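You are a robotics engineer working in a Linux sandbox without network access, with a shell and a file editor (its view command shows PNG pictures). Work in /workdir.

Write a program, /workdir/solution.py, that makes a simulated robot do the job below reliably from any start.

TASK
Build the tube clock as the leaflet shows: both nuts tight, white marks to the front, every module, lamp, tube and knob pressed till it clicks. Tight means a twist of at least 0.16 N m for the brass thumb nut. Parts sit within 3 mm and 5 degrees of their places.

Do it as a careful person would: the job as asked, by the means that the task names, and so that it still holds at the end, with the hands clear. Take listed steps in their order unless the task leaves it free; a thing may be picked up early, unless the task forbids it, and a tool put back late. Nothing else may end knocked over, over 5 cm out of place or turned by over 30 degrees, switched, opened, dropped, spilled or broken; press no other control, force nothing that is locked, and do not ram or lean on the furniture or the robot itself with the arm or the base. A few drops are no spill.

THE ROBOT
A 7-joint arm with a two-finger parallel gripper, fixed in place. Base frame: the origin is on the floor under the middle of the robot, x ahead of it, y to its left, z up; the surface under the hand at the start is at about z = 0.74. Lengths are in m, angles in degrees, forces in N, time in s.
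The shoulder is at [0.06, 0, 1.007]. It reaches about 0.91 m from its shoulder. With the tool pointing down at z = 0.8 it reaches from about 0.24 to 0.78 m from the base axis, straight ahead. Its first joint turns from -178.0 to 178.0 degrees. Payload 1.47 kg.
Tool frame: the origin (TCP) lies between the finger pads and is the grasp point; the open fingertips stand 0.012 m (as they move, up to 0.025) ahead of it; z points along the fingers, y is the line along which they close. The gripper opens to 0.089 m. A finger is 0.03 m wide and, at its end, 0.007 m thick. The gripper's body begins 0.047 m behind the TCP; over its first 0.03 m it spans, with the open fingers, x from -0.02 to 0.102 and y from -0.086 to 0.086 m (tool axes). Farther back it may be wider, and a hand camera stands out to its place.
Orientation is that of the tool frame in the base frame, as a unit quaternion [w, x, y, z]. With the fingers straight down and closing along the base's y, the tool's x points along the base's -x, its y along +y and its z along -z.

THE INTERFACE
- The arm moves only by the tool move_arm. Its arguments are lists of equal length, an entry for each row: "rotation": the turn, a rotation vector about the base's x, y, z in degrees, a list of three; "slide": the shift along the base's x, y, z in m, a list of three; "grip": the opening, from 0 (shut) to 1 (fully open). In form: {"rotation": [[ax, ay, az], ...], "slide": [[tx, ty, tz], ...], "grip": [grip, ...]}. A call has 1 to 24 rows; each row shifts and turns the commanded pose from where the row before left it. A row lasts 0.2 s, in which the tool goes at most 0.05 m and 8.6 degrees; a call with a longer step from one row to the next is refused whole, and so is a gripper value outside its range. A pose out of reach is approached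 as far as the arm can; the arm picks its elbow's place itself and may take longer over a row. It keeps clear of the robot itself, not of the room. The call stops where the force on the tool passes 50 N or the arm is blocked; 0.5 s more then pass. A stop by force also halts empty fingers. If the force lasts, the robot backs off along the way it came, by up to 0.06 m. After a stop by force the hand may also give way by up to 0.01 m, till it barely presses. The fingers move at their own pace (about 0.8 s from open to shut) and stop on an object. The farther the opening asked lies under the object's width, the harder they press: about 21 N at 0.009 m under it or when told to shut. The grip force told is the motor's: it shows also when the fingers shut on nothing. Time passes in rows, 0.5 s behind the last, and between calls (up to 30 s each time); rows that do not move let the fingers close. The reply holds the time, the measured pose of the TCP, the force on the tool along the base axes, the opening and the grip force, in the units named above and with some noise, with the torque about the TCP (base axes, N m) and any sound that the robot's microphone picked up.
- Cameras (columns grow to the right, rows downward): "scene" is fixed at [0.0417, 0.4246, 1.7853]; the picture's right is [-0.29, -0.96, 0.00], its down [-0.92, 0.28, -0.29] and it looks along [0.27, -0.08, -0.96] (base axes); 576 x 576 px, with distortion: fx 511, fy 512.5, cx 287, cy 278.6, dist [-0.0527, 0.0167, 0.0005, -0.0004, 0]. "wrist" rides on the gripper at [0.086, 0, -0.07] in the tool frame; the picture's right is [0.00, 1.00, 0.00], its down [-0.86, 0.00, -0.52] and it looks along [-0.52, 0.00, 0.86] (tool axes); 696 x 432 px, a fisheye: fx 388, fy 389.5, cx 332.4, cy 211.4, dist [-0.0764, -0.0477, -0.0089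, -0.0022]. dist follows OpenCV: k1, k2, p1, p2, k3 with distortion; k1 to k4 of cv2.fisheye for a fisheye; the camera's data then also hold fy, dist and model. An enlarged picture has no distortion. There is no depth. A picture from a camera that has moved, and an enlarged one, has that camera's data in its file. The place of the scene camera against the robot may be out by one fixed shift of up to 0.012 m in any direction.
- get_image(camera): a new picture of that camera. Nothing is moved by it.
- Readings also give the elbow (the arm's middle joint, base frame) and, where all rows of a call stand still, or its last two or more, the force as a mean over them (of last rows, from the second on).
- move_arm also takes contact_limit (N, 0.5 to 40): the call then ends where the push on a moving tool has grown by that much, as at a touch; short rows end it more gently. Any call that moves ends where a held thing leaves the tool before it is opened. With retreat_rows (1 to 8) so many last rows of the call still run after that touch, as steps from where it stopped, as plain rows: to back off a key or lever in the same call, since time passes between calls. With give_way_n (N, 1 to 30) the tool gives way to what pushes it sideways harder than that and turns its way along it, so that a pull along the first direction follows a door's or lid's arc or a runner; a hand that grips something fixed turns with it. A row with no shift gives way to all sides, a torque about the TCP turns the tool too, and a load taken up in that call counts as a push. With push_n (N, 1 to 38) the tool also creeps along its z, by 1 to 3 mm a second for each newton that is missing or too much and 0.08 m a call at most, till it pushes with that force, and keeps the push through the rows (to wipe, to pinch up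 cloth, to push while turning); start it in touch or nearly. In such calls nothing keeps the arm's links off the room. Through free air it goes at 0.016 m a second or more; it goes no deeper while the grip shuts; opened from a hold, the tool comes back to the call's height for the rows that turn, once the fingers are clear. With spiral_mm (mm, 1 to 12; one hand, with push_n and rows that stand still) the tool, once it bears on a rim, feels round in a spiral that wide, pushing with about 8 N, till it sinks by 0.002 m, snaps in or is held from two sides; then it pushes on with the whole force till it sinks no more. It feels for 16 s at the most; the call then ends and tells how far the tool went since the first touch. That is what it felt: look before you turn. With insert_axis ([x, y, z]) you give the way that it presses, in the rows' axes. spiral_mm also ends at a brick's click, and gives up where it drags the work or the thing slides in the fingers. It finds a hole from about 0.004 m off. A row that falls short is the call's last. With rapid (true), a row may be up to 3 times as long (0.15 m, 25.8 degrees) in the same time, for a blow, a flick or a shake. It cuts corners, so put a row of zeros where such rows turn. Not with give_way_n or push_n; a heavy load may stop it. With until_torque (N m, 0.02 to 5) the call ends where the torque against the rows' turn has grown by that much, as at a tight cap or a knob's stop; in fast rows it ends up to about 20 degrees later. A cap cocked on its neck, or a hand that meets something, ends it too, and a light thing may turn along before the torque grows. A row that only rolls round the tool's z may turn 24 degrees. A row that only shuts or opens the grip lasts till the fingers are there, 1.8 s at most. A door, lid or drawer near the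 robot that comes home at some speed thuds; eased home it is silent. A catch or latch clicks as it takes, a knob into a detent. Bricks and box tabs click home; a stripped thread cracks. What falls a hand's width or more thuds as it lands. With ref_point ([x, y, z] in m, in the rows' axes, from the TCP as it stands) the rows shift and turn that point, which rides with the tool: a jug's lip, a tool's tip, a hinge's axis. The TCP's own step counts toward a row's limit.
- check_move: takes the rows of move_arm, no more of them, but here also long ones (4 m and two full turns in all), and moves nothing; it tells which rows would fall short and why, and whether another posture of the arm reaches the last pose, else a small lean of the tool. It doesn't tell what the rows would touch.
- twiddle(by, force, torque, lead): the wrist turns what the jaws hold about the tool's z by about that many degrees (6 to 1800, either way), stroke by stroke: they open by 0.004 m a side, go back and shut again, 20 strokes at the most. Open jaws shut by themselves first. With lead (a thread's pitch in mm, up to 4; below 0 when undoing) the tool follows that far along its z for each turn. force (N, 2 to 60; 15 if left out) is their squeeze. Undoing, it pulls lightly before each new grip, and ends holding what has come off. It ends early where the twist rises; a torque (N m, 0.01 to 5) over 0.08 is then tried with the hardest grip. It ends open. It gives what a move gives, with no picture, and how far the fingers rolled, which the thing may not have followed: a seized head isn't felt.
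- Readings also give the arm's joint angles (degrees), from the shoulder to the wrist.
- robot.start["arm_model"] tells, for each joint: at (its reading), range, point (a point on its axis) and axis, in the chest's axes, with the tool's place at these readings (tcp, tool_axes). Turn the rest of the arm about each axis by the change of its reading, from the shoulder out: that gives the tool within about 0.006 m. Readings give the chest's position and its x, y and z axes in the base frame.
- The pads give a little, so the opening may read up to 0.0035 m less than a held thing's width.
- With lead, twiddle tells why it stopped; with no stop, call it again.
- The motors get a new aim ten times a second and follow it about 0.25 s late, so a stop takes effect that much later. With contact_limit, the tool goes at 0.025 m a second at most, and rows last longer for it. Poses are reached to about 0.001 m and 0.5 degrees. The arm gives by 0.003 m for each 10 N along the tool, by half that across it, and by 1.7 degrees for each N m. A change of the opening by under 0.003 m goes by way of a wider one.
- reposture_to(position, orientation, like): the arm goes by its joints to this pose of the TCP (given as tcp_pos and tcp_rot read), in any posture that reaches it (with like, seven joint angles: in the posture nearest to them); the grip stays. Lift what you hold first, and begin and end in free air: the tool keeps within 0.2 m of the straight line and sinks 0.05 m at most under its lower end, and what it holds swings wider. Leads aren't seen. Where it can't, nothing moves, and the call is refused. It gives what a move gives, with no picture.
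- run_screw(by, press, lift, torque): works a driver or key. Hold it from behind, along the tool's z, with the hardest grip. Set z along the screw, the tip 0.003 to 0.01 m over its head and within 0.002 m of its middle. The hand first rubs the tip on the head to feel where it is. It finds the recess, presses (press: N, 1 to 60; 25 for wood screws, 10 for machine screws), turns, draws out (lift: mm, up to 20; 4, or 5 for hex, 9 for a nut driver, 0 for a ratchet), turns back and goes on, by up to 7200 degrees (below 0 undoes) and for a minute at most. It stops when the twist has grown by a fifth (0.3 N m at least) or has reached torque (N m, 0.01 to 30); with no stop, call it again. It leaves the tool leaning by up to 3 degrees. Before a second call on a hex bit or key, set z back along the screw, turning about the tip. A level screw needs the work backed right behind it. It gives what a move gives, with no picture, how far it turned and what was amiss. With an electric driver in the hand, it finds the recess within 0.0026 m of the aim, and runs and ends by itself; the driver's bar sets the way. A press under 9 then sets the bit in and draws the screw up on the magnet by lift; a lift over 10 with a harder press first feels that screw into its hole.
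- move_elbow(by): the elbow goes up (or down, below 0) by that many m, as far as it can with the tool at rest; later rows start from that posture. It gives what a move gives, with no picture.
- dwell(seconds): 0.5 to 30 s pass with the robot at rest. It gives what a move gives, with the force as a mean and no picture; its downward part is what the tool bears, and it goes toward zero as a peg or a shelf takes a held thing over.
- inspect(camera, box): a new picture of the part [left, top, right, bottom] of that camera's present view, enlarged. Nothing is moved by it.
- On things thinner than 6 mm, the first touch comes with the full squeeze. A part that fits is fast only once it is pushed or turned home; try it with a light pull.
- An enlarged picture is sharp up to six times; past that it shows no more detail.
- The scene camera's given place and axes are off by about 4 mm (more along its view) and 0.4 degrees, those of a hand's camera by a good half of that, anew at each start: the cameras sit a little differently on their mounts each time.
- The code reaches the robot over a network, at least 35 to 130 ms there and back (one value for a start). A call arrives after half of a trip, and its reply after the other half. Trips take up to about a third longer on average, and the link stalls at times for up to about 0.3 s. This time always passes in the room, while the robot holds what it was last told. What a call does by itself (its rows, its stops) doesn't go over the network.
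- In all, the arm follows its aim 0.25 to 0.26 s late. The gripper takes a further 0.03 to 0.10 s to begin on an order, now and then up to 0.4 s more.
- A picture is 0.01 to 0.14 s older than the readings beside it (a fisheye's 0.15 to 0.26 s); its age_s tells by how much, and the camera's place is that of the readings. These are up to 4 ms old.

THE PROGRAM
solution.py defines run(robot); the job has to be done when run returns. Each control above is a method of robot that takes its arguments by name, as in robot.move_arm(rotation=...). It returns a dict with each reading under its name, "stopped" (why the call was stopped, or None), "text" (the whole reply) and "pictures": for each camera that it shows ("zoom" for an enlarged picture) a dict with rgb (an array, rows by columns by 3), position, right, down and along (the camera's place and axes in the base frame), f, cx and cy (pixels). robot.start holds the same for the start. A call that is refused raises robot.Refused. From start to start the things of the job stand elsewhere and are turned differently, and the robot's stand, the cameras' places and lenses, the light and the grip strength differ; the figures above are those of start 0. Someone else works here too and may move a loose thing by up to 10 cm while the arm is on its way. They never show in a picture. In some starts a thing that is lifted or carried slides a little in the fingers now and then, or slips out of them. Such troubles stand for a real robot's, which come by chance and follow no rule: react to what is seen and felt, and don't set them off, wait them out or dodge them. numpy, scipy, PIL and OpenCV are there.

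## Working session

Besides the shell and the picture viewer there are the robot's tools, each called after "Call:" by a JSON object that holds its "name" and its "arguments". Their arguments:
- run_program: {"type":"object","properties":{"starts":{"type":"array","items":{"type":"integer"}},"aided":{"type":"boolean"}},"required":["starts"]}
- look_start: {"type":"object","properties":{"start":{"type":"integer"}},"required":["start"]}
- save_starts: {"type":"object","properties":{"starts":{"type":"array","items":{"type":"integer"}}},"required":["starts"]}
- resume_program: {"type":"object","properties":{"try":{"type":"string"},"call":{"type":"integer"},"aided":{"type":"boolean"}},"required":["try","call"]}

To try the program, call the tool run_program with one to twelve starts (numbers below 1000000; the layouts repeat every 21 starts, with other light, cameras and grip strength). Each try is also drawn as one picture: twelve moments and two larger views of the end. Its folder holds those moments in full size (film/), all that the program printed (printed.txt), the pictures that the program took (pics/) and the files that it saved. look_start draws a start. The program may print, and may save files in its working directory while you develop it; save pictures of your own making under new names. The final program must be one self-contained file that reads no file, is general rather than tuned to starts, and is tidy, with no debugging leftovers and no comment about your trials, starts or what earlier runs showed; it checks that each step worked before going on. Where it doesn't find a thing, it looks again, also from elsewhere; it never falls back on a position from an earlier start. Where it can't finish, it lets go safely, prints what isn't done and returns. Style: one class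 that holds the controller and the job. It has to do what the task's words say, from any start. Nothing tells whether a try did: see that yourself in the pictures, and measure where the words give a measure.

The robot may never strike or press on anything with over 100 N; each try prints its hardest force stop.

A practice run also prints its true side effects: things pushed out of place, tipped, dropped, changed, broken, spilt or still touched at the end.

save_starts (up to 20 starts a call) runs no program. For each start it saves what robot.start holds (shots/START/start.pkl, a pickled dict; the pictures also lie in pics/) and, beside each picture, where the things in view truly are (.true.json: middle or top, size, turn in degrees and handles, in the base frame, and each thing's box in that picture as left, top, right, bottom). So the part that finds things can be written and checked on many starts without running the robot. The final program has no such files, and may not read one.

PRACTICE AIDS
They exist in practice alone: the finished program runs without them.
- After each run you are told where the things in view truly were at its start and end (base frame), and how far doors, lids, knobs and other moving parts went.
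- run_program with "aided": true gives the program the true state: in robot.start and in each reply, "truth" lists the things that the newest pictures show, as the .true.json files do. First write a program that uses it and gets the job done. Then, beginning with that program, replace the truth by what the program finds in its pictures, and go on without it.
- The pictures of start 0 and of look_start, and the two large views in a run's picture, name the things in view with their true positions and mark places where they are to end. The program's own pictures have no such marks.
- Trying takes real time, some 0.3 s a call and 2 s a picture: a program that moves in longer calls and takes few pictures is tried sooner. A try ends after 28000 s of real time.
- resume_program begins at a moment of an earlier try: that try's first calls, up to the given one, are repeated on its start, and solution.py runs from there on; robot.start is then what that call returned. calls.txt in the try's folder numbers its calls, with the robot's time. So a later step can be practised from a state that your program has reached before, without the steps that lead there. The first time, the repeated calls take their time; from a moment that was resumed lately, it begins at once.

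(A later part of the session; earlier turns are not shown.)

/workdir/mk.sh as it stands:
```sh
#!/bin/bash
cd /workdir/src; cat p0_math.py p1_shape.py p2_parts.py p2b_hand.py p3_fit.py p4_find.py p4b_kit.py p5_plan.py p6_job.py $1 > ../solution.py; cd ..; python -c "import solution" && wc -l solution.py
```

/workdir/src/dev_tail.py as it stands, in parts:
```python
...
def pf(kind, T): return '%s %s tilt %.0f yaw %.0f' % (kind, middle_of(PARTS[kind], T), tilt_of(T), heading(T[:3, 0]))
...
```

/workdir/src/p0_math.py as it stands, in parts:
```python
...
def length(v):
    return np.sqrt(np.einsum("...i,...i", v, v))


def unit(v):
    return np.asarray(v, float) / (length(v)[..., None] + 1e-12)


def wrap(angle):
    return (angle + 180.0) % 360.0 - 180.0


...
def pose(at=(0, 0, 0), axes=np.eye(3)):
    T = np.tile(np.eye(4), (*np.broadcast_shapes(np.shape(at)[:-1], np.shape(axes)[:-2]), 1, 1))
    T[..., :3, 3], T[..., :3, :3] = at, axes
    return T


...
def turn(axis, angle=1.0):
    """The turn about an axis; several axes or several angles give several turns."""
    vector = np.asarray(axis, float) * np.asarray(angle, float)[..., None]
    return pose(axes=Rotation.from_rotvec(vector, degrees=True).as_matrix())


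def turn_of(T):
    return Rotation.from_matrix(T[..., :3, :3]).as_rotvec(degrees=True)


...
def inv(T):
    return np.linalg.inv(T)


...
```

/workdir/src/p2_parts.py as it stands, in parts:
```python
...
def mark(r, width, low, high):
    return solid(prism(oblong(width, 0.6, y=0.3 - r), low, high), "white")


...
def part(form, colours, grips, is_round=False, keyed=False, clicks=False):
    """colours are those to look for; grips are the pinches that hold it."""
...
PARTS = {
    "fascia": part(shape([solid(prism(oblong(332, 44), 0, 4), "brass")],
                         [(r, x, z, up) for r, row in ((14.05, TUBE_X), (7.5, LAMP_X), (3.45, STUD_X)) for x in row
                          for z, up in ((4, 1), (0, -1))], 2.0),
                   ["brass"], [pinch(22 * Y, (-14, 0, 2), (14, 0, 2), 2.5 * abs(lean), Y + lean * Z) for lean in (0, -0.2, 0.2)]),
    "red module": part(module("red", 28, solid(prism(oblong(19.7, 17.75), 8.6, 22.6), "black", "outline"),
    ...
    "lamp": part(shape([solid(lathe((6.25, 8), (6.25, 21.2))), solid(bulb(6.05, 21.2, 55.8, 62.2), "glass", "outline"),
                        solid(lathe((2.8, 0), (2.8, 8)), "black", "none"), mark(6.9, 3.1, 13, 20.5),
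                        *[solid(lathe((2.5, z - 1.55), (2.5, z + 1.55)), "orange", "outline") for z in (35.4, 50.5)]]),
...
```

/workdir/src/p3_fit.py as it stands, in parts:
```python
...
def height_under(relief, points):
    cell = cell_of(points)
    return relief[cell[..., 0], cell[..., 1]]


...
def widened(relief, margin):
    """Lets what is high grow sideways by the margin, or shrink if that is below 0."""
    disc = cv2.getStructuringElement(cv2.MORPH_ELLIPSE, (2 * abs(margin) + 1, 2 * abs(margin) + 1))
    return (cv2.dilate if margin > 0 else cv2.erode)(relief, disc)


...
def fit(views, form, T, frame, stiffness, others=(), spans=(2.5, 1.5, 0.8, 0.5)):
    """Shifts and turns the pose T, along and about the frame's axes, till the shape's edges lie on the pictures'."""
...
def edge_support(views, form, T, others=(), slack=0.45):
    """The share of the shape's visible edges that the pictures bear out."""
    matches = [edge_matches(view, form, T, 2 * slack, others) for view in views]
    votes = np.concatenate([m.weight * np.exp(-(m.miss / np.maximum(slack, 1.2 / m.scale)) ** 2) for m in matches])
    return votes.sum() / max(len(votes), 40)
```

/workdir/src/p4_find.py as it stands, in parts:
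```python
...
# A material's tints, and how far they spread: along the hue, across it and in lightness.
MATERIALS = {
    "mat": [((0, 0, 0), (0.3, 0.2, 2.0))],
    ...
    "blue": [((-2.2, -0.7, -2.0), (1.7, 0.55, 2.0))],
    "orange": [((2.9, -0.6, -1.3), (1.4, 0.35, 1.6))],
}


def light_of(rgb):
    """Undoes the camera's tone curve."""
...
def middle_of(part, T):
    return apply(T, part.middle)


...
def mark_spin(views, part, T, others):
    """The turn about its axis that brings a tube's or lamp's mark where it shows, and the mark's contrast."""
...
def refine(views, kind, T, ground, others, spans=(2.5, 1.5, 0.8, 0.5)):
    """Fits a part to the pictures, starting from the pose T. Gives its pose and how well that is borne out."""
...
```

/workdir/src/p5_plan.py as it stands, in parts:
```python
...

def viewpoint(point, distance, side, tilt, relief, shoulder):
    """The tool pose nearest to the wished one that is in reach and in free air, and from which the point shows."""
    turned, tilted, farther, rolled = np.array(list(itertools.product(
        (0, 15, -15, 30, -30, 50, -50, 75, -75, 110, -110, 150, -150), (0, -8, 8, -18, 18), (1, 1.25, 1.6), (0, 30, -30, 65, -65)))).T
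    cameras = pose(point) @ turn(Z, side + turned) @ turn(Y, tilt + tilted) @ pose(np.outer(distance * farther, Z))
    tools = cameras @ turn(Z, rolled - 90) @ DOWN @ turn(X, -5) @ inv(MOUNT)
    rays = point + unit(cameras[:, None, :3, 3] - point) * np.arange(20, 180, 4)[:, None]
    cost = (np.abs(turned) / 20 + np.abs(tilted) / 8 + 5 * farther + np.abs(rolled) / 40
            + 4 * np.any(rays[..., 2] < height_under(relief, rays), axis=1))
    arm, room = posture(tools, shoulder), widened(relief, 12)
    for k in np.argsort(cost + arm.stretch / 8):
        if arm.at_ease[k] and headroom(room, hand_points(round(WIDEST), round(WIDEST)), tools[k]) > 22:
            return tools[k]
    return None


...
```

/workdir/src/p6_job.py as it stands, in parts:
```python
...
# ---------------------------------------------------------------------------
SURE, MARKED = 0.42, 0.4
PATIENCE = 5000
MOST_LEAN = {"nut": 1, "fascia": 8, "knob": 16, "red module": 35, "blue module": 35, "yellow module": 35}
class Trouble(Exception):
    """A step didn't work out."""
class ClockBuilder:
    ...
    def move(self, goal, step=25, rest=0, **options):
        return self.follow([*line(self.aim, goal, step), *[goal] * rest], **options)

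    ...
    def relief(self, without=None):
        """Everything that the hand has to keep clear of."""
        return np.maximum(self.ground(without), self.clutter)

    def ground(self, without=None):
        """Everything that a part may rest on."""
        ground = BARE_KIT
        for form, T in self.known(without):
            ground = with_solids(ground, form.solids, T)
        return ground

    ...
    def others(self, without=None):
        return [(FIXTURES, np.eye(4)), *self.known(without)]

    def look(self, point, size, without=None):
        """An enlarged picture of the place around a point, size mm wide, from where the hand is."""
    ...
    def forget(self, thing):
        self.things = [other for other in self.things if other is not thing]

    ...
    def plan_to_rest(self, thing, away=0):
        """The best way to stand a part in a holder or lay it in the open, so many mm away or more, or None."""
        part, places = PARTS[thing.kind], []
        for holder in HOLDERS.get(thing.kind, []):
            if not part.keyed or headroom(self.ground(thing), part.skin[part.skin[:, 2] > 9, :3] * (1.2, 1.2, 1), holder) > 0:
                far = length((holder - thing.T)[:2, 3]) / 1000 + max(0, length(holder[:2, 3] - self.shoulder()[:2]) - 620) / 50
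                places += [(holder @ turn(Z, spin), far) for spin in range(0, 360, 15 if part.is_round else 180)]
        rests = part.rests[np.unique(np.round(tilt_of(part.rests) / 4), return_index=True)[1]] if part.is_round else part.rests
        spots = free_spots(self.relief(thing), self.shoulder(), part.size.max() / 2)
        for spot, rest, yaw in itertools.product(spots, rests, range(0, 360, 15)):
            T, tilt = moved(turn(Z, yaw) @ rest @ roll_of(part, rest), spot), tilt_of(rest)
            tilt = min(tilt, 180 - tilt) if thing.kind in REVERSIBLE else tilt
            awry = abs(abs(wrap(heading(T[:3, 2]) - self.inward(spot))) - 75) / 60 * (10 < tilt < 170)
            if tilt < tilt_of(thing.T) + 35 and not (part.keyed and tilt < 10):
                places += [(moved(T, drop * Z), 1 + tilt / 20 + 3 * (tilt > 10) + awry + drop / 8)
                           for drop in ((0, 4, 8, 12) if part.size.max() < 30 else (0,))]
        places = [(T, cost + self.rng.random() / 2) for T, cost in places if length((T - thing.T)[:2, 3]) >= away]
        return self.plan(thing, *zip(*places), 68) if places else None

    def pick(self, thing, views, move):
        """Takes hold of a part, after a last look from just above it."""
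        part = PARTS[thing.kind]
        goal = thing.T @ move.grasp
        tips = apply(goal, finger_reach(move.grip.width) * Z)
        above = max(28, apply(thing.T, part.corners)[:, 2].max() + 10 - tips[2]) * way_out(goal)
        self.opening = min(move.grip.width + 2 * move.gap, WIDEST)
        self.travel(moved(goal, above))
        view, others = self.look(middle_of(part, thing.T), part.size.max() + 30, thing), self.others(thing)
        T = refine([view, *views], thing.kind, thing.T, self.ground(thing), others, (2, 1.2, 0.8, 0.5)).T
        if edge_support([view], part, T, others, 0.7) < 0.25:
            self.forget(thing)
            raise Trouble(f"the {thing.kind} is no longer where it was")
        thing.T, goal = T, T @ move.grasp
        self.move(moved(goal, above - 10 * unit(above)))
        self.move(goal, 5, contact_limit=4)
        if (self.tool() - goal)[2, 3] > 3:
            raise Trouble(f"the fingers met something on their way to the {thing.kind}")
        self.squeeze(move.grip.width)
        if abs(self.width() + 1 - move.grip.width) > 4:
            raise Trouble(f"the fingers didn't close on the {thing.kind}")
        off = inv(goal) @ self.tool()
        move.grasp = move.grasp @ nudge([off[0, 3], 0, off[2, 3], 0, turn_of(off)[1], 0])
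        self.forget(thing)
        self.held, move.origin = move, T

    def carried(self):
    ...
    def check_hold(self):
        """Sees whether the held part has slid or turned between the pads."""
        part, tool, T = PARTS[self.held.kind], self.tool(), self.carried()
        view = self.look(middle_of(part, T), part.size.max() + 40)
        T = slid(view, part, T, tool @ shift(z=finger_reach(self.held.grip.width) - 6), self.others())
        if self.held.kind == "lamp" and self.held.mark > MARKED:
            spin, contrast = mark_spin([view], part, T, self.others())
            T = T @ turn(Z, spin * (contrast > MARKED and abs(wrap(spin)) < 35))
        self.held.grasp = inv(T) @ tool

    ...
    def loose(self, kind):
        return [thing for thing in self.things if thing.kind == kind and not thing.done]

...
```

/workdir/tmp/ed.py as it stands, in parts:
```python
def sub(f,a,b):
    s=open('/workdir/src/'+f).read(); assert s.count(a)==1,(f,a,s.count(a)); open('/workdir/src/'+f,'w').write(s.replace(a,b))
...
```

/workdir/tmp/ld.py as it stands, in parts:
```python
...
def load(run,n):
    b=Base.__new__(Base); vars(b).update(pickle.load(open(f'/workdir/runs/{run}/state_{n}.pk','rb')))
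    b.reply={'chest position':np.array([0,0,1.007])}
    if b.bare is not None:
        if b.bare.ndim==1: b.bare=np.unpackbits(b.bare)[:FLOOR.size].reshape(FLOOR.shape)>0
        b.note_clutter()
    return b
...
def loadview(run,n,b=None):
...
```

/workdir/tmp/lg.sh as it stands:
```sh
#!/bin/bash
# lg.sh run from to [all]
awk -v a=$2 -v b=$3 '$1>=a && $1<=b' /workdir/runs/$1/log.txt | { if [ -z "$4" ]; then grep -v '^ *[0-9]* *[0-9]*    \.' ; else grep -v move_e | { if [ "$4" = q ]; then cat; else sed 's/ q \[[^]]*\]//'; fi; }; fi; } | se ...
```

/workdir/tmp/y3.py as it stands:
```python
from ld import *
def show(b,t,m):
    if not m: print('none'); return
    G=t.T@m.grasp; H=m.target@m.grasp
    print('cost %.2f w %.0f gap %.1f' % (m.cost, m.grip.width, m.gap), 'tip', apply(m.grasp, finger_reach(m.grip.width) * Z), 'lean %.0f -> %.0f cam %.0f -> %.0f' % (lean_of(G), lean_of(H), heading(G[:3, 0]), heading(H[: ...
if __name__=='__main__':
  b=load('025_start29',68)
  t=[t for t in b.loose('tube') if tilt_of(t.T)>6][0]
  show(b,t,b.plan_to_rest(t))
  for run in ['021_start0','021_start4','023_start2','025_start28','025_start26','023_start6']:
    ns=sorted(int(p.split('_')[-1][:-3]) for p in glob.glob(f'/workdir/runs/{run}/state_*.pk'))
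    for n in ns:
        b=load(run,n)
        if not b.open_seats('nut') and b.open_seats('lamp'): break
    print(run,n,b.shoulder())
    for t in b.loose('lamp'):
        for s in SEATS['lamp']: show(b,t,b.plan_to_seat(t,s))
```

View /workdir/tmp/a.png

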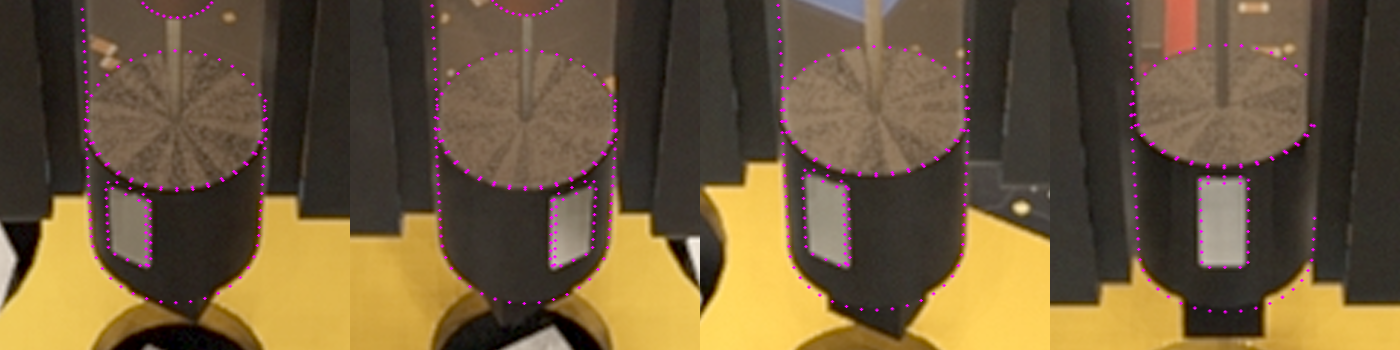

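```bash
cd /workdir/tmp; cat > y2.py <<'E'
from ed import *
sub('p2_parts.py','mark(6.9, 3.1, 13, 20.5)','mark(6.35, 3.1, 12.4, 19.9)')
s=open('/workdir/src/p4_find.py').read().rstrip('\n')+'''


def spun(view, part, T, others):
    """The pose of a held part that may have turned about its own axis, as its mark tells."""
    frame = pose(middle_of(part, T))
    seen = fit([view], part, T, frame, (0.3, 0.3, 3, 1e5, 1e5, 1e5), others, (1.2, 0.8, 0.5))
    spin, contrast = mark_spin([view], part, seen, others)
    seen = fit([view], part, seen @ turn(Z, spin), frame, (0.3, 0.3, 3, 1e5, 1e5, 0.02), others, (0.8, 0.5))
    spin = turn_of(inv(T) @ seen)[2]
    return T @ turn(Z, spin) if contrast > MARKED and 2.5 < abs(spin) < 40 else T
'''
open('/workdir/src/p4_find.py','w').write(s)
sub('p4_find.py','''MATERIALS = {''','''MATERIALS = {''')
sub('p4_find.py','''    "orange": [((2.9, -0.6, -1.3), (1.4, 0.35, 1.6))],
}
''','''    "orange": [((2.9, -0.6, -1.3), (1.4, 0.35, 1.6))],
}
# The share of its edges from which a find is sure, and the contrast from which a white mark is.
SURE, MARKED = 0.42, 0.4
''')
sub('p6_job.py','SURE, MARKED = 0.42, 0.4\n','')
sub('p6_job.py','''            spin, contrast = mark_spin([view], part, T, self.others())
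            T = T @ turn(Z, spin * (contrast > MARKED and abs(wrap(spin)) < 35))
''','''            T = spun(view, part, T, self.others())
''')
sub('p6_job.py','1 + tilt / 20 + 3 * (tilt > 10) + awry','1 + tilt / 20 + 12 * (tilt > 10) + awry')
sub('p5_plan.py','''def viewpoint(''','''def is_screened(point, eyes, relief):
    """Whether the relief stands between a point and each of the eyes."""
    rays = point + unit(eyes - point)[..., None, :] * np.arange(20, 180, 4)[:, None]
    return np.any(rays[..., 2] < height_under(relief, rays), axis=-1)


def viewpoint(''')
sub('p5_plan.py','''    rays = point + unit(cameras[:, None, :3, 3] - point) * np.arange(20, 180, 4)[:, None]
''','')
sub('p5_plan.py','''4 * np.any(rays[..., 2] < height_under(relief, rays), axis=1))''','''4 * is_screened(point, cameras[:, :3, 3], relief))''')
sub('p6_job.py','''        view, others = self.look(middle_of(part, thing.T), part.size.max() + 30, thing), self.others(thing)
        T = refine([view, *views], thing.kind, thing.T, self.ground(thing), others, (2, 1.2, 0.8, 0.5)).T
        if edge_support([view], part, T, others, 0.7) < 0.25:
            self.forget(thing)
            raise Trouble(f"the {thing.kind} is no longer where it was")
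        thing.T, goal = T, T @ move.grasp
''','''        middle, others = middle_of(part, thing.T), self.others(thing)
        view = self.look(middle, part.size.max() + 30, thing)
        T = refine([view, *views], thing.kind, thing.T, self.ground(thing), others, (2, 1.2, 0.8, 0.5)).T
        if edge_support([view], part, T, others, 0.7) > 0.25:
            thing.T, goal = T, T @ move.grasp
        elif not is_screened(middle, view.camera[:3, 3], widened(self.relief(thing), 6)):
            self.forget(thing)
            raise Trouble(f"the {thing.kind} is no longer where it was")
''')
sub('p6_job.py','self.held, move.origin = move, T\n','self.held, move.origin = move, thing.T\n')
E
python y2.py; cd ..; ./mk.sh dev_tail.py; cd tmp; cat > y4.py <<'E'
from y3 import *
for n in (121,142,162,181,219,261):
    b=load('027_start13',n); t=b.loose('spacer')[0]; print(n,pf(t.kind,t.T)); show(b,t,b.plan_to_rest(t))
for run,n in (('027_start11',133),('027_start31',142),('027_start29',205)):
    v=loadview(run,n); T=[T for k,T,w in v.things if w][0]
    ns=sorted(int(p.split('_')[-1][:-3]) for p in glob.glob(f'/workdir/runs/{run}/state_*.pk')); b=load(run,max(k for k in ns if k<n))
    t=min(b.things,key=lambda t:length((t.T-T)[:3,3]))
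    print(is_screened(middle_of(PARTS['spacer'],T),v.camera[:3,3],widened(b.relief(t),6)), v.camera[:3,3])
E
python y4.py; cd ..; grep -n "RECOVER" -B9 runs/027_start33/log.txt | cut -c1-170 | sed 's/ q \[[^]]*\]//' | head -12; grep -n "RECOVER" -B9 runs/027_start14/log.txt | cut -c1-200 | sed 's/ q \[[^]]*\]//' | head -12
```

```text
1848 solution.py
121 spacer [-348.2 -181.3   -5.2] tilt 90 yaw -1
cost 9.10 w 14 gap 6.5 tip [ 4.5  4.7 -0.8] lean 52 -> 38 cam 89 -> 60 last 145.0 40.0 to spacer [-288. -132.   19.] tilt 0 yaw 14
142 spacer [207.  -88.    6.8] tilt 90 yaw 90
cost 9.11 w 14 gap 6.5 tip [ 2.5 -6.  14.8] lean 53 -> 38 cam 180 -> -135 last -149.0 -41.0 to spacer [207. -88.  19.] tilt 180 yaw 158
162 spacer [207.  -88.    6.8] tilt 90 yaw -120
cost 9.09 w 14 gap 6.5 tip [ 3.5 -5.4 -0.8] lean 52 -> 38 cam 150 -> -165 last -146.0 -38.0 to spacer [-288. -132.   19.] tilt 0 yaw -108
181 spacer [207.  -88.    6.8] tilt 90 yaw 60
cost 9.08 w 14 gap 6.5 tip [-4.6  4.6 -0.8] lean 52 -> 38 cam 150 -> 150 last -146.0 -16.0 to spacer [-198. -131.   19.] tilt 0 yaw 15
219 spacer [-288.  -132.     6.8] tilt 90 yaw -45
cost 9.10 w 14 gap 6.5 tip [ 6.4  0.7 14.8] lean 53 -> 38 cam -135 -> -105 last -141.0 -49.0 to spacer [-198. -131.   19.] tilt 180 yaw -99
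261 spacer [-198.  -131.     6.8] tilt 90 yaw 105
cost 9.11 w 14 gap 6.5 tip [ 6.5  0.5 -0.8] lean 52 -> 38 cam -165 -> -120 last -146.0 -52.0 to spacer [-288. -132.   19.] tilt 0 yaw -124
True [-293.7   26.4  124.6]
True [-530.3  -22.   125.3]
True [-520.7  -76.   124.8]
200- 143   411    . move_a 24  [  15.3 -125.4  113.7] lean 2 F [-0.7  0.4 -0.8] Mz 0.00 w 56.7   
201- 144   414    . move_a 11  [  -0.2 -111.5   63. ] lean 0 F [-0.3  0.3 -0.5] Mz 0.00 w 56.7   
202- 145   414   look [  -0.5 -110.2   16. ] 362 TRUE gold fascia [  -1.2 -109.3   15.6] tilt 0 yaw -0
203- 146   415    . move_a 1  [   0.1 -111.8   53.3] lean 0 F [-0.4  0.1  0.8] Mz -0.04 w 56.7   
204- 147   416    . move_a 4 {'contact_limit': 4} [  -0.2 -111.3   35.5] lean 0 F [-0.2  0.9  0.2] Mz -0.01 w 56.7   
205- 148   418    . move_a 1  [  -0.2 -110.8   36. ] lean 0 F [0.5 1.3 0.5] Mz 0.00 w 44.0   
206- 149   419    . move_a 1  [  -0.2 -111.1   36. ] lean 0 F [-0.9  0.4  0.2] Mz 0.10 w 44.0   
207- 149   419  PICKED fascia [  -0.6 -110.    15.8] tilt 0 yaw -0
208- 150   421    . move_a 5 {'contact_limit': 15} [   0.  -111.    51.6] lean 0 F [-0.4  0.1 -0.3] Mz 0.03 w 0.0 stopped in row 5: the he
209: 150   421 RECOVER : the fascia has slipped
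569- 445  1011    . move_a 22  [306.2  88.3  57. ] lean 0 F [ 0.4 -0.1  0.5] Mz 0.02 w 35.4   
570- 446  1011   look [305.3  89.    8.6] 52 TRUE brass spacer [152.1   0.5  31.3] tilt 0 yaw -56
571- 447  1012    . move_a 1  [305.8  87.6  46.2] lean 1 F [-0.1  0.3  0.5] Mz 0.01 w 35.4   
572- 448  1014    . move_a 4 {'contact_limit': 4} [305.7  89.   28.1] lean 1 F [0.1 0.8 0.2] Mz 0.00 w 35.4   
573- 449  1015    . move_a 1  [305.6  88.8  28.4] lean 1 F [-0.8 -0.1  0.2] Mz -0.01 w 21.4   
574- 450  1016    . move_a 1  [305.6  88.8  28.4] lean 1 F [ 1.1  0.2 -0.3] Mz 0.06 w 21.4   
575- 450  1016  PICKED knob [305.7  88.7   9.1] tilt 1 yaw 25
576- 451  1018    . move_a 4 {'contact_limit': 15} [305.3  88.9  45.1] lean 1 F [0.5 0.5 0. ] Mz 0.01 w 21.4   part [305.5  88.7  17.2]
577- 452  1020    . move_a 10  [201.1  69.   97.1] lean 0 F [-1.8  1.6  0.5] Mz 0.03 w 0.6 stopped in row 7: the held thing left the tool; the commande  part [200.9  69
578: 452  1020 RECOVER : the knob has slipped
```

Call:
{"name": "run_program", "arguments": {"starts": [31,29,11,13,36,16], "aided": true}}

```text
start 31: the program ran to its end; ended at 881 s after 392 calls; force stops 0; side effects: none; picture: runs/028_start31/film.png
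truly, at the start (base frame, m): brass spacer middle [0.037, 0.551, 0.759], turned 89.0 degrees; brass spacer middle [0.062, 0.724, 0.747], turned 44.0 degrees; gold fascia middle [0.316, 0.344, 0.768], turned -45.0 degrees; brass thumb nut middle [0.495, 0.17, 0.76], turned -45.0 degrees; brass thumb nut middle [0.537, 0.127, 0.76], turned -45.0 degrees; digit tube middle [0.23, 0.612, 0.793], turned -45.0 degrees; digit tube middle [0.184, 0.658, 0.793], turned -10.0 degrees; digit tube middle [0.138, 0.704, 0.793], turned -95.0 degrees; digit tube middle [0.583, 0.258, 0.793], turned -25.0 degrees; digit tube middle [0.629, 0.212, 0.793], turned -115.0 degrees; digit tube middle [0.675, 0.166, 0.793], turned -45.0 degrees; colon lamp middle [0.088, 0.647, 0.787], turned -45.0 degrees; colon lamp middle [0.619, 0.117, 0.787], turned -45.0 degrees; red power module middle [0.29, 0.679, 0.768], turned -45.0 degrees; blue timer module middle [0.226, 0.743, 0.766], turned 45.0 degrees; yellow receiver module middle [0.65, 0.318, 0.767], turned -45.0 degrees
truly, at the end (base frame, m): gold fascia middle [0.394, 0.423, 0.792], turned -45.0 degrees; brass thumb nut middle [0.501, 0.315, 0.802], turned -144.0 degrees; brass thumb nut middle [0.538, 0.127, 0.76], turned -35.0 degrees; digit tube middle [0.184, 0.658, 0.793], turned -10.0 degrees; digit tube middle [0.138, 0.704, 0.793], turned -95.0 degrees; digit tube middle [0.583, 0.258, 0.793], turned -25.0 degrees; digit tube middle [0.629, 0.212, 0.793], turned -115.0 degrees; digit tube middle [0.675, 0.166, 0.793], turned -45.0 degrees; colon lamp middle [0.088, 0.647, 0.787], turned -45.0 degrees; colon lamp middle [0.619, 0.117, 0.787], turned -45.0 degrees; yellow receiver module middle [0.487, 0.413, 0.788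], turned -45.0 degrees; cream setting knob middle [0.7, 0.269, 0.761], turned -45.0 degrees; cream setting knob middle [0.739, 0.23, 0.761], turned -45.0 degrees; clock plinth middle [0.413, 0.442, 0.776], turned -45.0 degrees; tube clock work board middle [0.399, 0.428, 0.753], turned -45.0 degrees
Trying again: a move was refused (row 1 steps farther than a row can; nothing moved).
Trying again: a move was refused (row 1 steps farther than a row can; nothing moved).
Trying again: a move was refused (row 1 steps farther than a row can; nothing moved).
Trying again: the arm didn't get to its place.
Giving up: dev: too many troubles.
Not done: nut, lamp, tube, knob.

start 29: the program ran to its end; ended at 1287 s after 574 calls; force stops 0; side effects: none; picture: runs/028_start29/film.png
truly, at the start (base frame, m): brass spacer middle [0.089, 0.416, 0.747], turned -170.0 degrees; gold fascia middle [0.281, 0.309, 0.768], turned -45.0 degrees; brass thumb nut middle [0.46, 0.134, 0.76], turned -45.0 degrees; brass thumb nut middle [0.502, 0.092, 0.76], turned -45.0 degrees; digit tube middle [0.194, 0.576, 0.793], turned -45.0 degrees; digit tube middle [0.148, 0.622, 0.793], turned -10.0 degrees; digit tube middle [0.102, 0.668, 0.793], turned -95.0 degrees; digit tube middle [0.548, 0.223, 0.793], turned -25.0 degrees; digit tube middle [0.621, 0.239, 0.765], turned 135.0 degrees; digit tube middle [0.642, 0.199, 0.765], turned 149.0 degrees; colon lamp middle [0.053, 0.612, 0.787], turned -45.0 degrees; colon lamp middle [0.583, 0.081, 0.787], turned -45.0 degrees; red power module middle [0.254, 0.644, 0.768], turned -45.0 degrees; blue timer module middle [0.191, 0.707, 0.766], turned 45.0 degrees; yellow receiver module middle [0.615, 0.283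, 0.767], turned -45.0 degrees; cream setting knob middle [0.667, 0.24, 0.761], turned -42.0 degrees
truly, at the end (base frame, m): brass spacer middle [0.466, 0.279, 0.783], turned -13.0 degrees; gold fascia middle [0.359, 0.387, 0.792], turned -45.0 degrees; brass thumb nut middle [0.466, 0.279, 0.802], turned -152.0 degrees; brass thumb nut middle [0.251, 0.494, 0.802], turned -97.0 degrees; digit tube middle [0.278, 0.467, 0.817], turned -45.0 degrees; digit tube middle [0.303, 0.441, 0.817], turned -45.0 degrees; digit tube middle [0.346, 0.399, 0.817], turned -45.0 degrees; digit tube middle [0.439, 0.306, 0.817], turned -45.0 degrees; digit tube middle [0.371, 0.374, 0.817], turned -45.0 degrees; digit tube middle [0.413, 0.331, 0.817], turned -45.0 degrees; colon lamp middle [0.324, 0.42, 0.811], turned -45.0 degrees; colon lamp middle [0.392, 0.352, 0.811], turned -44.0 degrees; red power module middle [0.35, 0.48, 0.79], turned -45.0 degrees; blue timer module middle [0.401, 0.429, 0.787], turned -46.0 degrees; yellow receiver module middle [0.452, 0.378, 0.789], turned -45.0 degrees; cream setting knob middle [0.498, 0.331, 0.797], turned -36.0 degrees
Trying again: the fingers met something on their way to the tube.
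The clock is built.

start 11: the program ran to its end; ended at 1064 s after 493 calls; force stops 0; side effects: none; picture: runs/028_start11/film.png
truly, at the start (base frame, m): brass spacer middle [-0.003, 0.584, 0.759], turned -131.0 degrees; brass spacer middle [0.148, 0.544, 0.759], turned 25.0 degrees; gold fascia middle [0.21, 0.309, 0.768], turned -45.0 degrees; brass thumb nut middle [0.416, 0.135, 0.76], turned -27.0 degrees; brass thumb nut middle [0.431, 0.092, 0.76], turned -45.0 degrees; digit tube middle [0.124, 0.576, 0.793], turned -45.0 degrees; digit tube middle [0.078, 0.622, 0.793], turned -10.0 degrees; digit tube middle [0.032, 0.668, 0.793], turned -95.0 degrees; digit tube middle [0.477, 0.223, 0.793], turned -25.0 degrees; digit tube middle [0.523, 0.177, 0.793], turned -115.0 degrees; digit tube middle [0.569, 0.131, 0.793], turned -45.0 degrees; colon lamp middle [-0.018, 0.612, 0.787], turned -45.0 degrees; colon lamp middle [0.513, 0.081, 0.787], turned -45.0 degrees; red power module middle [0.184, 0.644, 0.768], turned -45.0 degrees; blue timer module middle [0.142, 0.699, 0.761], turned -129.0 degrees; yellow receiver module middle [0.544, 0.283, 0.767], turned -45.0 degrees
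truly, at the end (base frame, m): gold fascia middle [0.287, 0.387, 0.792], turned -45.0 degrees; brass thumb nut middle [0.395, 0.279, 0.802], turned -123.0 degrees; brass thumb nut middle [0.18, 0.494, 0.802], turned -151.0 degrees; digit tube middle [0.207, 0.467, 0.817], turned -45.0 degrees; digit tube middle [0.232, 0.442, 0.817], turned -45.0 degrees; digit tube middle [0.275, 0.399, 0.817], turned -45.0 degrees; digit tube middle [0.368, 0.306, 0.817], turned -45.0 degrees; digit tube middle [0.343, 0.331, 0.817], turned -45.0 degrees; digit tube middle [0.3, 0.374, 0.817], turned -45.0 degrees; colon lamp middle [0.254, 0.42, 0.811], turned -46.0 degrees; colon lamp middle [0.321, 0.353, 0.811], turned -46.0 degrees; red power module middle [0.279, 0.48, 0.79], turned -45.0 degrees; blue timer module middle [0.33, 0.429, 0.787], turned -45.0 degrees; yellow receiver module middle [0.381, 0.378, 0.788], turned -45.0 degrees; cream setting knob middle [0.233, 0.527, 0.797], turned 4.0 degrees; cream setting knob middle [0.427, 0.331, 0.797], turned -15.0 degrees
The clock is built.

start 13: the program ran to its end; ended at 1076 s after 509 calls; force stops 0; side effects: none; picture: runs/028_start13/film.png
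truly, at the start (base frame, m): brass spacer middle [0.019, 0.54, 0.747], turned 134.0 degrees; brass spacer middle [0.331, 0.728, 0.759], turned -108.0 degrees; gold fascia middle [0.316, 0.344, 0.768], turned -45.0 degrees; brass thumb nut middle [0.495, 0.17, 0.76], turned -45.0 degrees; brass thumb nut middle [0.537, 0.127, 0.76], turned -45.0 degrees; digit tube middle [0.23, 0.612, 0.793], turned -45.0 degrees; digit tube middle [0.184, 0.658, 0.793], turned -10.0 degrees; digit tube middle [0.138, 0.704, 0.793], turned -95.0 degrees; digit tube middle [0.583, 0.258, 0.793], turned -25.0 degrees; digit tube middle [0.629, 0.212, 0.793], turned -115.0 degrees; digit tube middle [0.675, 0.166, 0.793], turned -45.0 degrees; colon lamp middle [0.088, 0.647, 0.787], turned -45.0 degrees; colon lamp middle [0.619, 0.117, 0.787], turned -45.0 degrees; red power module middle [0.29, 0.679, 0.768], turned -45.0 degrees; blue timer module middle [0.226, 0.743, 0.766], turned 45.0 degrees; yellow receiver module middle [0.65, 0.318, 0.767], turned -45.0 degrees
truly, at the end (base frame, m): gold fascia middle [0.394, 0.422, 0.792], turned -45.0 degrees; brass thumb nut middle [0.502, 0.315, 0.802], turned -156.0 degrees; brass thumb nut middle [0.287, 0.53, 0.802], turned -115.0 degrees; digit tube middle [0.314, 0.503, 0.817], turned -45.0 degrees; digit tube middle [0.339, 0.477, 0.817], turned -45.0 degrees; digit tube middle [0.381, 0.435, 0.817], turned -45.0 degrees; digit tube middle [0.475, 0.341, 0.817], turned -45.0 degrees; digit tube middle [0.449, 0.367, 0.817], turned -45.0 degrees; digit tube middle [0.407, 0.409, 0.817], turned -45.0 degrees; colon lamp middle [0.36, 0.456, 0.811], turned -46.0 degrees; colon lamp middle [0.428, 0.388, 0.811], turned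 -44.0 degrees; red power module middle [0.385, 0.516, 0.79], turned -45.0 degrees; blue timer module middle [0.437, 0.464, 0.787], turned -45.0 degrees; yellow receiver module middle [0.488, 0.413, 0.789], turned -45.0 degrees; cream setting knob middle [0.534, 0.367, 0.797], turned -29.0 degrees; cream setting knob middle [0.339, 0.562, 0.797], turned 106.0 degrees
The clock is built.

start 36: the program ran to its end; ended at 1281 s after 579 calls; force stops 0; side effects: none; picture: runs/028_start36/film.png
truly, at the start (base frame, m): brass spacer middle [0.178, 0.328, 0.747], turned 23.0 degrees; brass spacer middle [0.025, 0.673, 0.759], turned 115.0 degrees; gold fascia middle [0.21, 0.38, 0.768], turned -45.0 degrees; brass thumb nut middle [0.389, 0.205, 0.76], turned -45.0 degrees; brass thumb nut middle [0.419, 0.172, 0.76], turned -86.0 degrees; digit tube middle [0.124, 0.647, 0.793], turned -45.0 degrees; digit tube middle [0.078, 0.693, 0.793], turned -10.0 degrees; digit tube middle [-0.053, 0.748, 0.753], turned 136.0 degrees; digit tube middle [0.421, 0.23, 0.765], turned 93.0 degrees; digit tube middle [0.523, 0.248, 0.793], turned -115.0 degrees; digit tube middle [0.569, 0.202, 0.793], turned -45.0 degrees; colon lamp middle [-0.02, 0.671, 0.787], turned -40.0 degrees; colon lamp middle [0.513, 0.152, 0.787], turned -45.0 degrees; red power module middle [0.184, 0.714, 0.768], turned -45.0 degrees; blue timer module middle [0.12, 0.778, 0.766], turned 45.0 degrees; yellow receiver module middle [0.544, 0.354, 0.767], turned -45.0 degrees
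truly, at the end (base frame, m): gold fascia middle [0.288, 0.457, 0.792], turned -45.0 degrees; brass thumb nut middle [0.395, 0.35, 0.802], turned -120.0 degrees; brass thumb nut middle [0.18, 0.565, 0.802], turned -116.0 degrees; digit tube middle [0.207, 0.538, 0.817], turned -45.0 degrees; digit tube middle [0.233, 0.512, 0.817], turned -45.0 degrees; digit tube middle [0.275, 0.47, 0.817], turned -44.0 degrees; digit tube middle [0.369, 0.377, 0.817], turned -46.0 degrees; digit tube middle [0.343, 0.402, 0.817], turned -45.0 degrees; digit tube middle [0.301, 0.444, 0.817], turned -45.0 degrees; colon lamp middle [0.254, 0.491, 0.811], turned -45.0 degrees; colon lamp middle [0.322, 0.423, 0.811], turned -45.0 degrees; red power module middle [0.279, 0.551, 0.79], turned -44.0 degrees; blue timer module middle [0.33, 0.5, 0.788], turned -45.0 degrees; yellow receiver module middle [0.381, 0.449, 0.789], turned -45.0 degrees; cream setting knob middle [0.428, 0.402, 0.797], turned -24.0 degrees; cream setting knob middle [0.233, 0.597, 0.797], turned -2.0 degrees
The clock is built.

start 16: the program ran to its end; ended at 969 s after 424 calls; force stops 0; side effects: none; picture: runs/028_start16/film.png
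truly, at the start (base frame, m): brass spacer middle [0.002, 0.562, 0.747], turned 136.0 degrees; brass spacer middle [0.394, 0.612, 0.759], turned -81.0 degrees; gold fascia middle [0.316, 0.344, 0.768], turned -45.0 degrees; brass thumb nut middle [0.495, 0.17, 0.76], turned -45.0 degrees; brass thumb nut middle [0.537, 0.127, 0.76], turned -45.0 degrees; digit tube middle [0.23, 0.612, 0.793], turned -45.0 degrees; digit tube middle [0.247, 0.685, 0.765], turned -45.0 degrees; digit tube middle [0.138, 0.704, 0.793], turned -95.0 degrees; digit tube middle [0.583, 0.258, 0.793], turned -25.0 degrees; digit tube middle [0.629, 0.212, 0.793], turned -115.0 degrees; digit tube middle [0.675, 0.166, 0.793], turned -45.0 degrees; colon lamp middle [0.088, 0.647, 0.787], turned -45.0 degrees; colon lamp middle [0.619, 0.117, 0.787], turned -45.0 degrees; red power module middle [0.29, 0.679, 0.768], turned -44.0 degrees; blue timer module middle [0.226, 0.743, 0.766], turned 44.0 degrees; yellow receiver module middle [0.675, 0.319, 0.762], turned -81.0 degrees
truly, at the end (base frame, m): brass spacer middle [0.502, 0.314, 0.783], turned -144.0 degrees; brass spacer middle [0.287, 0.53, 0.783], turned -77.0 degrees; gold fascia middle [0.395, 0.422, 0.792], turned -45.0 degrees; brass thumb nut middle [0.502, 0.314, 0.802], turned 135.0 degrees; brass thumb nut middle [0.537, 0.127, 0.76], turned -44.0 degrees; digit tube middle [0.23, 0.612, 0.793], turned -45.0 degrees; digit tube middle [0.485, 0.221, 0.765], turned -171.0 degrees; digit tube middle [0.138, 0.704, 0.793], turned -95.0 degrees; digit tube middle [0.583, 0.258, 0.793], turned -25.0 degrees; digit tube middle [0.629, 0.212, 0.793], turned -115.0 degrees; digit tube middle [0.675, 0.166, 0.793], turned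 -45.0 degrees; colon lamp middle [0.088, 0.648, 0.787], turned -48.0 degrees; colon lamp middle [0.619, 0.117, 0.787], turned -45.0 degrees; red power module middle [0.386, 0.515, 0.79], turned -45.0 degrees; blue timer module middle [0.437, 0.464, 0.787], turned -45.0 degrees; yellow receiver module middle [0.488, 0.413, 0.788], turned -45.0 degrees
Trying again: the tube didn't go in.
Trying again: the arm didn't get to its place.
Trying again: a move was refused (row 1 steps farther than a row can; nothing moved).
Trying again: a move was refused (row 1 steps farther than a row can; nothing moved).
Giving up: dev: too many troubles.
Not done: nut, lamp, tube, knob.
```

```bash
cd /workdir; n=$(grep RECOVER runs/028_start31/log.txt | head -1 | awk '{print $1}'); tmp/lg.sh 028_start31 $((n-16)) 395 q | cut -c1-210 | head -75; grep -E "^ *($n|$((n-1))|$((n-2)))[ :.]" runs/028_start31/calls.txt | cut -c1-400
```

```text
 285 689 . move_a 5 [151.4 -2.1 98. ] lean 0 F [ 0. 0.6 -0.4] Mz 0.01 w 37.1 q [154 -62 -97 105 -64 77 -34] 
 286 689 look [152. 0. 50.] 54 TRUE brass thumb nu [151.8 -0.1 50.4] tilt 0 yaw -99
 286 689 SITS True
 286 689 ATTEMPT nut [-152. 0. 42.] real 1339
 286 689 EXAMINE nut [ 309.8 -107. 8. ] tilt 0 yaw -127
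 288 696 . move_a 24 [ 279.1 -110.1 131.9] lean 7 F [0.7 0.6 0.1] Mz -0.01 w 88.8 q [ 146 -7 -130 128 -1 43 82] 
 289 699 . move_a 10 [ 320.2 -143.9 142.4] lean 9 F [-0.1 0.2 0.3] Mz -0.01 w 88.8 q [ 139 -2 -129 130 8 43 124] 
 290 699 look [ 309.8 -107. 8. ] 54 TRUE brass thumb nu [ 309.4 -106.9 8.4] tilt 0 yaw -0
 290 699 SEEN nut [ 309.7 -106.9 8. ] tilt 0 yaw -126 sup 0.83 mark 0.00 views 1
 290 699 PLAN 0.7s cost 0.05 w 24 gap 6.5 tip [0. 0. 3.] lean 0 -> 0 cam 54 -> 105 to nut [-152. 0. 50.] tilt 0 yaw -75
 292 707 . move_a 22 [ 308.8 -107. 55.7] lean 0 F [-0.1 0.3 0. ] Mz -0.01 w 36.8 q [ 142 -31 -124 121 -36 47 31] 
 293 707 look [ 309.7 -106.9 8. ] 54 TRUE brass thumb nu [ 309.4 -106.9 8.4] tilt 0 yaw -0
 294 708 . move_a 1 [ 309.3 -107.5 45.5] lean 0 F [ 0.5 -0.2 -0.8] Mz -0.03 w 36.8 q [ 143 -32 -125 121 -37 46 32] 
 295 710 . move_a 4 {cl4} [ 308.3 -106.7 27.3] lean 0 F [0. 0.1 0.1] Mz 0.01 w 36.8 q [ 145 -34 -128 121 -41 44 34] 
 296 711 . move_a 1 [ 308.7 -107.1 27.2] lean 0 F [ 0. 0.7 -0.6] Mz 0.05 w 23.3 q [ 145 -34 -128 121 -41 44 34] 
 297 712 . move_a 1 [ 308.7 -107.1 27.2] lean 0 F [ 0.4 -0.4 0.5] Mz -0.03 w 23.3 q [ 145 -34 -128 121 -41 44 34] 
 297 712 PICKED nut [ 309.7 -106.9 8. ] tilt 0 yaw -126
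 298 713 . move_a 5 {cl15} [ 309.6 -107.2 43.4] lean 0 F [-0.2 0.4 -0.6] Mz 0.01 w 23.3 q [ 144 -32 -126 121 -38 45 32] part [ 310.1 -106.8 16.2]
 300 720 . move_a 24 [-67.8 -20.6 95.8] lean 0 F [ 0.4 0.5 -0.2] Mz -0.02 w 23.3 q [176 -68 -92 107 -69 82 -54] {'out of r': 'row 22 (row 22: joint 1 at its end (1 is at the shoulder); s'} part [-68.4 -20.9 68.
 301 720 . move_a 4 [-67.8 -20.6 95.8] lean 0 F [ 0.4 0.5 -0.2] Mz -0.02 w 23.3 q [176 -68 -92 107 -69 82 -54] {'out of r': 'row 22 (row 22: joint 1 at its end (1 is at the shoulder); s'} part [-68.4 -20.9 68.6
 301 720 RECOVER : a move was refused (row 1 steps farther than a row can; nothing moved)
 302 722 . move_a 5 {cl15} [-67.6 -19.7 112.4] lean 0 F [ 0.6 -0.1 -0.4] Mz 0.02 w 23.3 q [176 -67 -91 106 -68 83 -55] part [-68.2 -19.9 85.2]
 304 728 . move_a 24 [ 309.7 -105.2 45.3] lean 0 F [-0.6 -0.8 -0.6] Mz -0.02 w 23.3 q [ 129 -54 -105 118 -62 62 46] part [ 310.1 -104.7 18.1]
 305 728 look [ 310.1 -104.7 26.1] 64 TRUE brass thumb nu [ 310.1 -104.8 26.4] tilt 0 yaw 1
 305 728 HOLD nut [ 310.1 -104.7 26.1] tilt 0 yaw -126 by [-0. -0. 0.] [-0. 0. -0.] grip 23.1
 306 729 . move_a 1 [ 308.7 -106.4 41.2] lean 0 F [ 0.1 -0.8 -1.4] Mz -0.01 w 23.3 q [ 130 -54 -106 118 -62 62 46] part [ 309.1 -105.9 14. ]
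 307 731 . move_a 5 {cl3} [ 309.2 -105.9 35.3] lean 0 F [-0.4 -0.1 0.1] Mz 0.00 w 23.3 q [ 130 -54 -106 118 -63 62 46] stopped in row 4: the force on the tool changed by as much a part [ 309.6 -105.4 8.1]
 308 732 . move_a 1 [ 309.1 -105.8 35.3] lean 0 F [ 0.6 0.2 -0.2] Mz 0.02 w 37.6 q [ 130 -54 -106 118 -63 62 46] 
 309 734 . move_a 5 [ 308.2 -106.7 63.7] lean 0 F [-0.9 -0.5 -0.9] Mz -0.01 w 37.6 q [ 128 -52 -103 118 -60 64 45] 
 310 735 . move_a 1 [ 308.3 -106.7 63.7] lean 0 F [-0.3 -0.7 -0.5] Mz 0.02 w 45.4 q [ 128 -52 -103 118 -60 64 45] 
 311 736 . move_a 6 [ 309.8 -106.6 123.7] lean 0 F [ 0.3 -0.1 0. ] Mz 0.02 w 45.4 q [124 -48 -95 116 -53 70 42] 
 311 736 ATTEMPT nut [-152. 0. 42.] real 1388
 311 736 EXAMINE nut [ 309.7 -106.9 8. ] tilt 0 yaw -126
 313 744 . move_a 22 [ 320.1 -143.6 142.1] lean 9 F [-0.4 -0.1 0.2] Mz 0.01 w 88.8 q [ 140 -2 -131 130 8 43 124] 
 314 744 look [ 309.7 -106.9 8. ] 54 TRUE brass thumb nu [ 310.1 -107.7 8.4] tilt 0 yaw 7
 314 744 SEEN nut [ 309.5 -107.8 8.1] tilt 2 yaw -126 sup 0.61 mark 0.00 views 1
 314 744 PLAN 0.9s cost 0.13 w 24 gap 6.5 tip [0. 0. 3.9] lean 2 -> 0 cam 84 -> 105 to nut [-152. 0. 50.] tilt 0 yaw -105
 316 752 . move_a 24 [ 310. -106.5 55.8] lean 2 F [ 0.6 -0.1 0. ] Mz 0.01 w 37.3 q [ 145 -31 -126 119 -34 49 -1] 
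 317 754 . move_a 2 [ 310.1 -106.5 56.8] lean 2 F [ 0.4 -0.7 0.3] Mz 0.02 w 37.3 q [ 145 -31 -126 119 -34 49 -1] 
 318 754 look [ 309.5 -107.8 8.1] 54 TRUE brass thumb nu [ 310.1 -107.7 8.4] tilt 0 yaw 7
 319 755 . move_a 1 [ 309. -107.4 45.1] lean 0 F [-0.1 0.3 0. ] Mz 0.01 w 37.3 q [ 145 -31 -127 121 -36 45 2] 
 320 756 . move_a 4 {cl4} [ 309.2 -107.4 27.8] lean 0 F [-0.4 -0.9 -0.2] Mz 0.00 w 37.3 q [ 146 -33 -129 121 -38 43 3] 
 321 757 . move_a 1 [ 309.2 -107.4 28.1] lean 0 F [-0.2 0.6 -0.2] Mz 0.01 w 23.2 q [ 146 -33 -129 121 -38 43 3] 
 322 758 . move_a 1 [ 309.2 -107.4 28.1] lean 0 F [ 0.3 0.3 -0.1] Mz -0.03 w 23.2 q [ 146 -33 -129 121 -38 43 3] 
 322 758 PICKED nut [ 309.7 -107.7 8. ] tilt 0 yaw -127
 323 760 . move_a 5 {cl15} [ 309.6 -108. 44.3] lean 0 F [-0.4 0.7 -0.5] Mz -0.02 w 23.2 q [ 144 -31 -127 121 -36 45 2] part [ 309.6 -108.2 16.2]
 325 766 . move_a 24 [-67.4 -18.7 99.6] lean 0 F [-0.1 0.2 -0.3] Mz 0.01 w 23.2 q [176 -68 -92 106 -69 82 -60] {'out of r': 'row 19 (row 19: joint 1 at its end (1 is at the shoulder); s'} part [-67.3 -18.6 71.5
 326 766 . move_a 1 [-67.4 -18.7 99.6] lean 0 F [-0.1 0.2 -0.3] Mz 0.01 w 23.2 q [176 -68 -92 106 -69 82 -60] {'out of r': 'row 19 (row 19: joint 1 at its end (1 is at the shoulder); s'} part [-67.3 -18.6 71.5]
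 326 766 RECOVER : a move was refused (row 1 steps farther than a row can; nothing moved)
 327 768 . move_a 5 {cl15} [-66.4 -18.9 115.2] lean 0 F [ 0.4 -0. 0. ] Mz 0.02 w 23.2 q [175 -66 -90 106 -67 83 -60] part [-66.2 -18.8 87.1]
 329 774 . move_a 21 [ 309.2 -108.6 45.3] lean 0 F [-0.1 -0.4 -0.1] Mz -0.05 w 23.2 q [ 130 -49 -108 119 -57 58 15] part [ 309.2 -108.8 17.2]
 330 774 look [ 309.2 -108.8 25.2] 64 TRUE brass thumb nu [ 309.4 -108.4 25.4] tilt 0 yaw 7
 330 774 HOLD nut [ 309.2 -108.8 25.2] tilt 0 yaw -127 by [ 0. 0.4 -0.4] [-0. 0.4 0. ] grip 25.4
 331 775 . move_a 1 [ 309.6 -107.7 41.1] lean 1 F [ 0.1 -0.4 -0.3] Mz -0.02 w 23.2 q [ 131 -49 -109 118 -58 58 15] part [ 309.8 -107.8 12.6]
 332 777 . move_a 4 {cl3} [ 310.2 -107.7 29.6] lean 0 F [0.1 0.3 0.4] Mz 0.04 w 23.2 q [ 132 -50 -111 118 -59 57 15] stopped in row 4: the force on the tool changed by as much a part [ 310.3 -107.7 1.1]
 333 778 . move_a 1 [ 310.2 -107.7 29.6] lean 0 F [-0.2 0.2 0.7] Mz 0.02 w 37.3 q [ 132 -50 -111 118 -59 57 15] 
 334 780 . move_a 5 [ 310.1 -108.3 56.8] lean 0 F [0.1 1.1 0.2] Mz 0.03 w 37.3 q [ 130 -48 -107 118 -56 60 14] 
 335 781 . move_a 1 [ 310. -108.2 56.8] lean 0 F [-0.7 0. -0.3] Mz 0.00 w 45.3 q [ 130 -48 -107 118 -56 60 14] 
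 336 782 . move_a 6 [ 309.9 -108. 116.2] lean 0 F [0.1 0.6 0. ] Mz -0.01 w 45.3 q [125 -44 -99 117 -49 66 11] 
 336 782 ATTEMPT nut [-152. 0. 42.] real 1452
 336 782 EXAMINE nut [ 309.7 -107.7 8. ] tilt 0 yaw -127
 338 790 . move_a 24 [ 320.4 -144.3 142.8] lean 9 F [-0.2 0.2 0.7] Mz -0.02 w 88.3 q [ 142 -2 -132 130 8 44 124] 
 339 791 . move_a 2 [ 320.4 -144.1 142.8] lean 9 F [-0.6 -0.4 -0.5] Mz 0.01 w 88.3 q [ 142 -2 -133 130 8 44 124] 
 340 791 look [ 309.7 -107.7 8. ] 54 TRUE brass thumb nu [ 310.1 -107.7 8.4] tilt 0 yaw 8
 340 791 SEEN nut [ 309.4 -107.8 8. ] tilt 0 yaw -126 sup 0.79 mark 0.00 views 1
 340 791 PLAN 0.6s cost 0.05 w 24 gap 6.5 tip [0. 0. 3.] lean 0 -> 0 cam 54 -> 105 to nut [-152. 0. 50.] tilt 0 yaw -75
 342 799 . move_a 22 [ 309.1 -107.2 56.1] lean 0 F [-0.5 0.5 -0.3] Mz 0.00 w 37.7 q [ 148 -27 -130 121 -30 44 28] 
 343 799 look [ 309.4 -107.8 8. ] 54 TRUE brass thumb nu [ 310.1 -107.7 8.4] tilt 0 yaw 8
 344 800 . move_a 1 [ 310.2 -107.4 44.9] lean 0 F [-0.1 0.3 -0.3] Mz -0.02 w 37.7 q [ 148 -29 -132 121 -32 43 28] 
 345 802 . move_a 4 {cl4} [ 310.3 -108.4 28.9] lean 0 F [ 1.1 -0.2 -0.5] Mz 0.01 w 37.7 q [ 150 -31 -133 122 -34 42 30] 
 346 803 . move_a 1 [ 310.2 -108.3 28.9] lean 0 F [-0.8 1.4 0.4] Mz 0.03 w 23.8 q [ 150 -31 -133 122 -34 42 30] 
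 347 804 . move_a 1 [ 310.1 -108.2 29. ] lean 0 F [-0.7 0.7 0.5] Mz -0.03 w 23.3 q [ 150 -31 -133 122 -34 42 30] 
 347 804 PICKED nut [ 309.5 -107.5 8. ] tilt 0 yaw -127
 348 805 . move_a 4 {cl15} [ 310.1 -107.7 44.7] lean 0 F [-0.5 0.1 0.4] Mz -0.02 w 23.3 q [ 148 -29 -131 121 -32 43 29] part [ 310.3 -107.5 15.7]
 350 812 . move_a 24 [-66.7 -19.8 98. ] lean 0 F [-0.1 -0.8 0.5] Mz -0.01 w 23.3 q [175 -68 -92 107 -69 82 -54] {'out of r': 'row 22 (row 22: joint 1 at its end (1 is at the shoulder); s'} part [-66.9 -19.9 69.
299 714.6 s move_elbow
300 719.7 s move_arm
301 721.5 s move_arm
```

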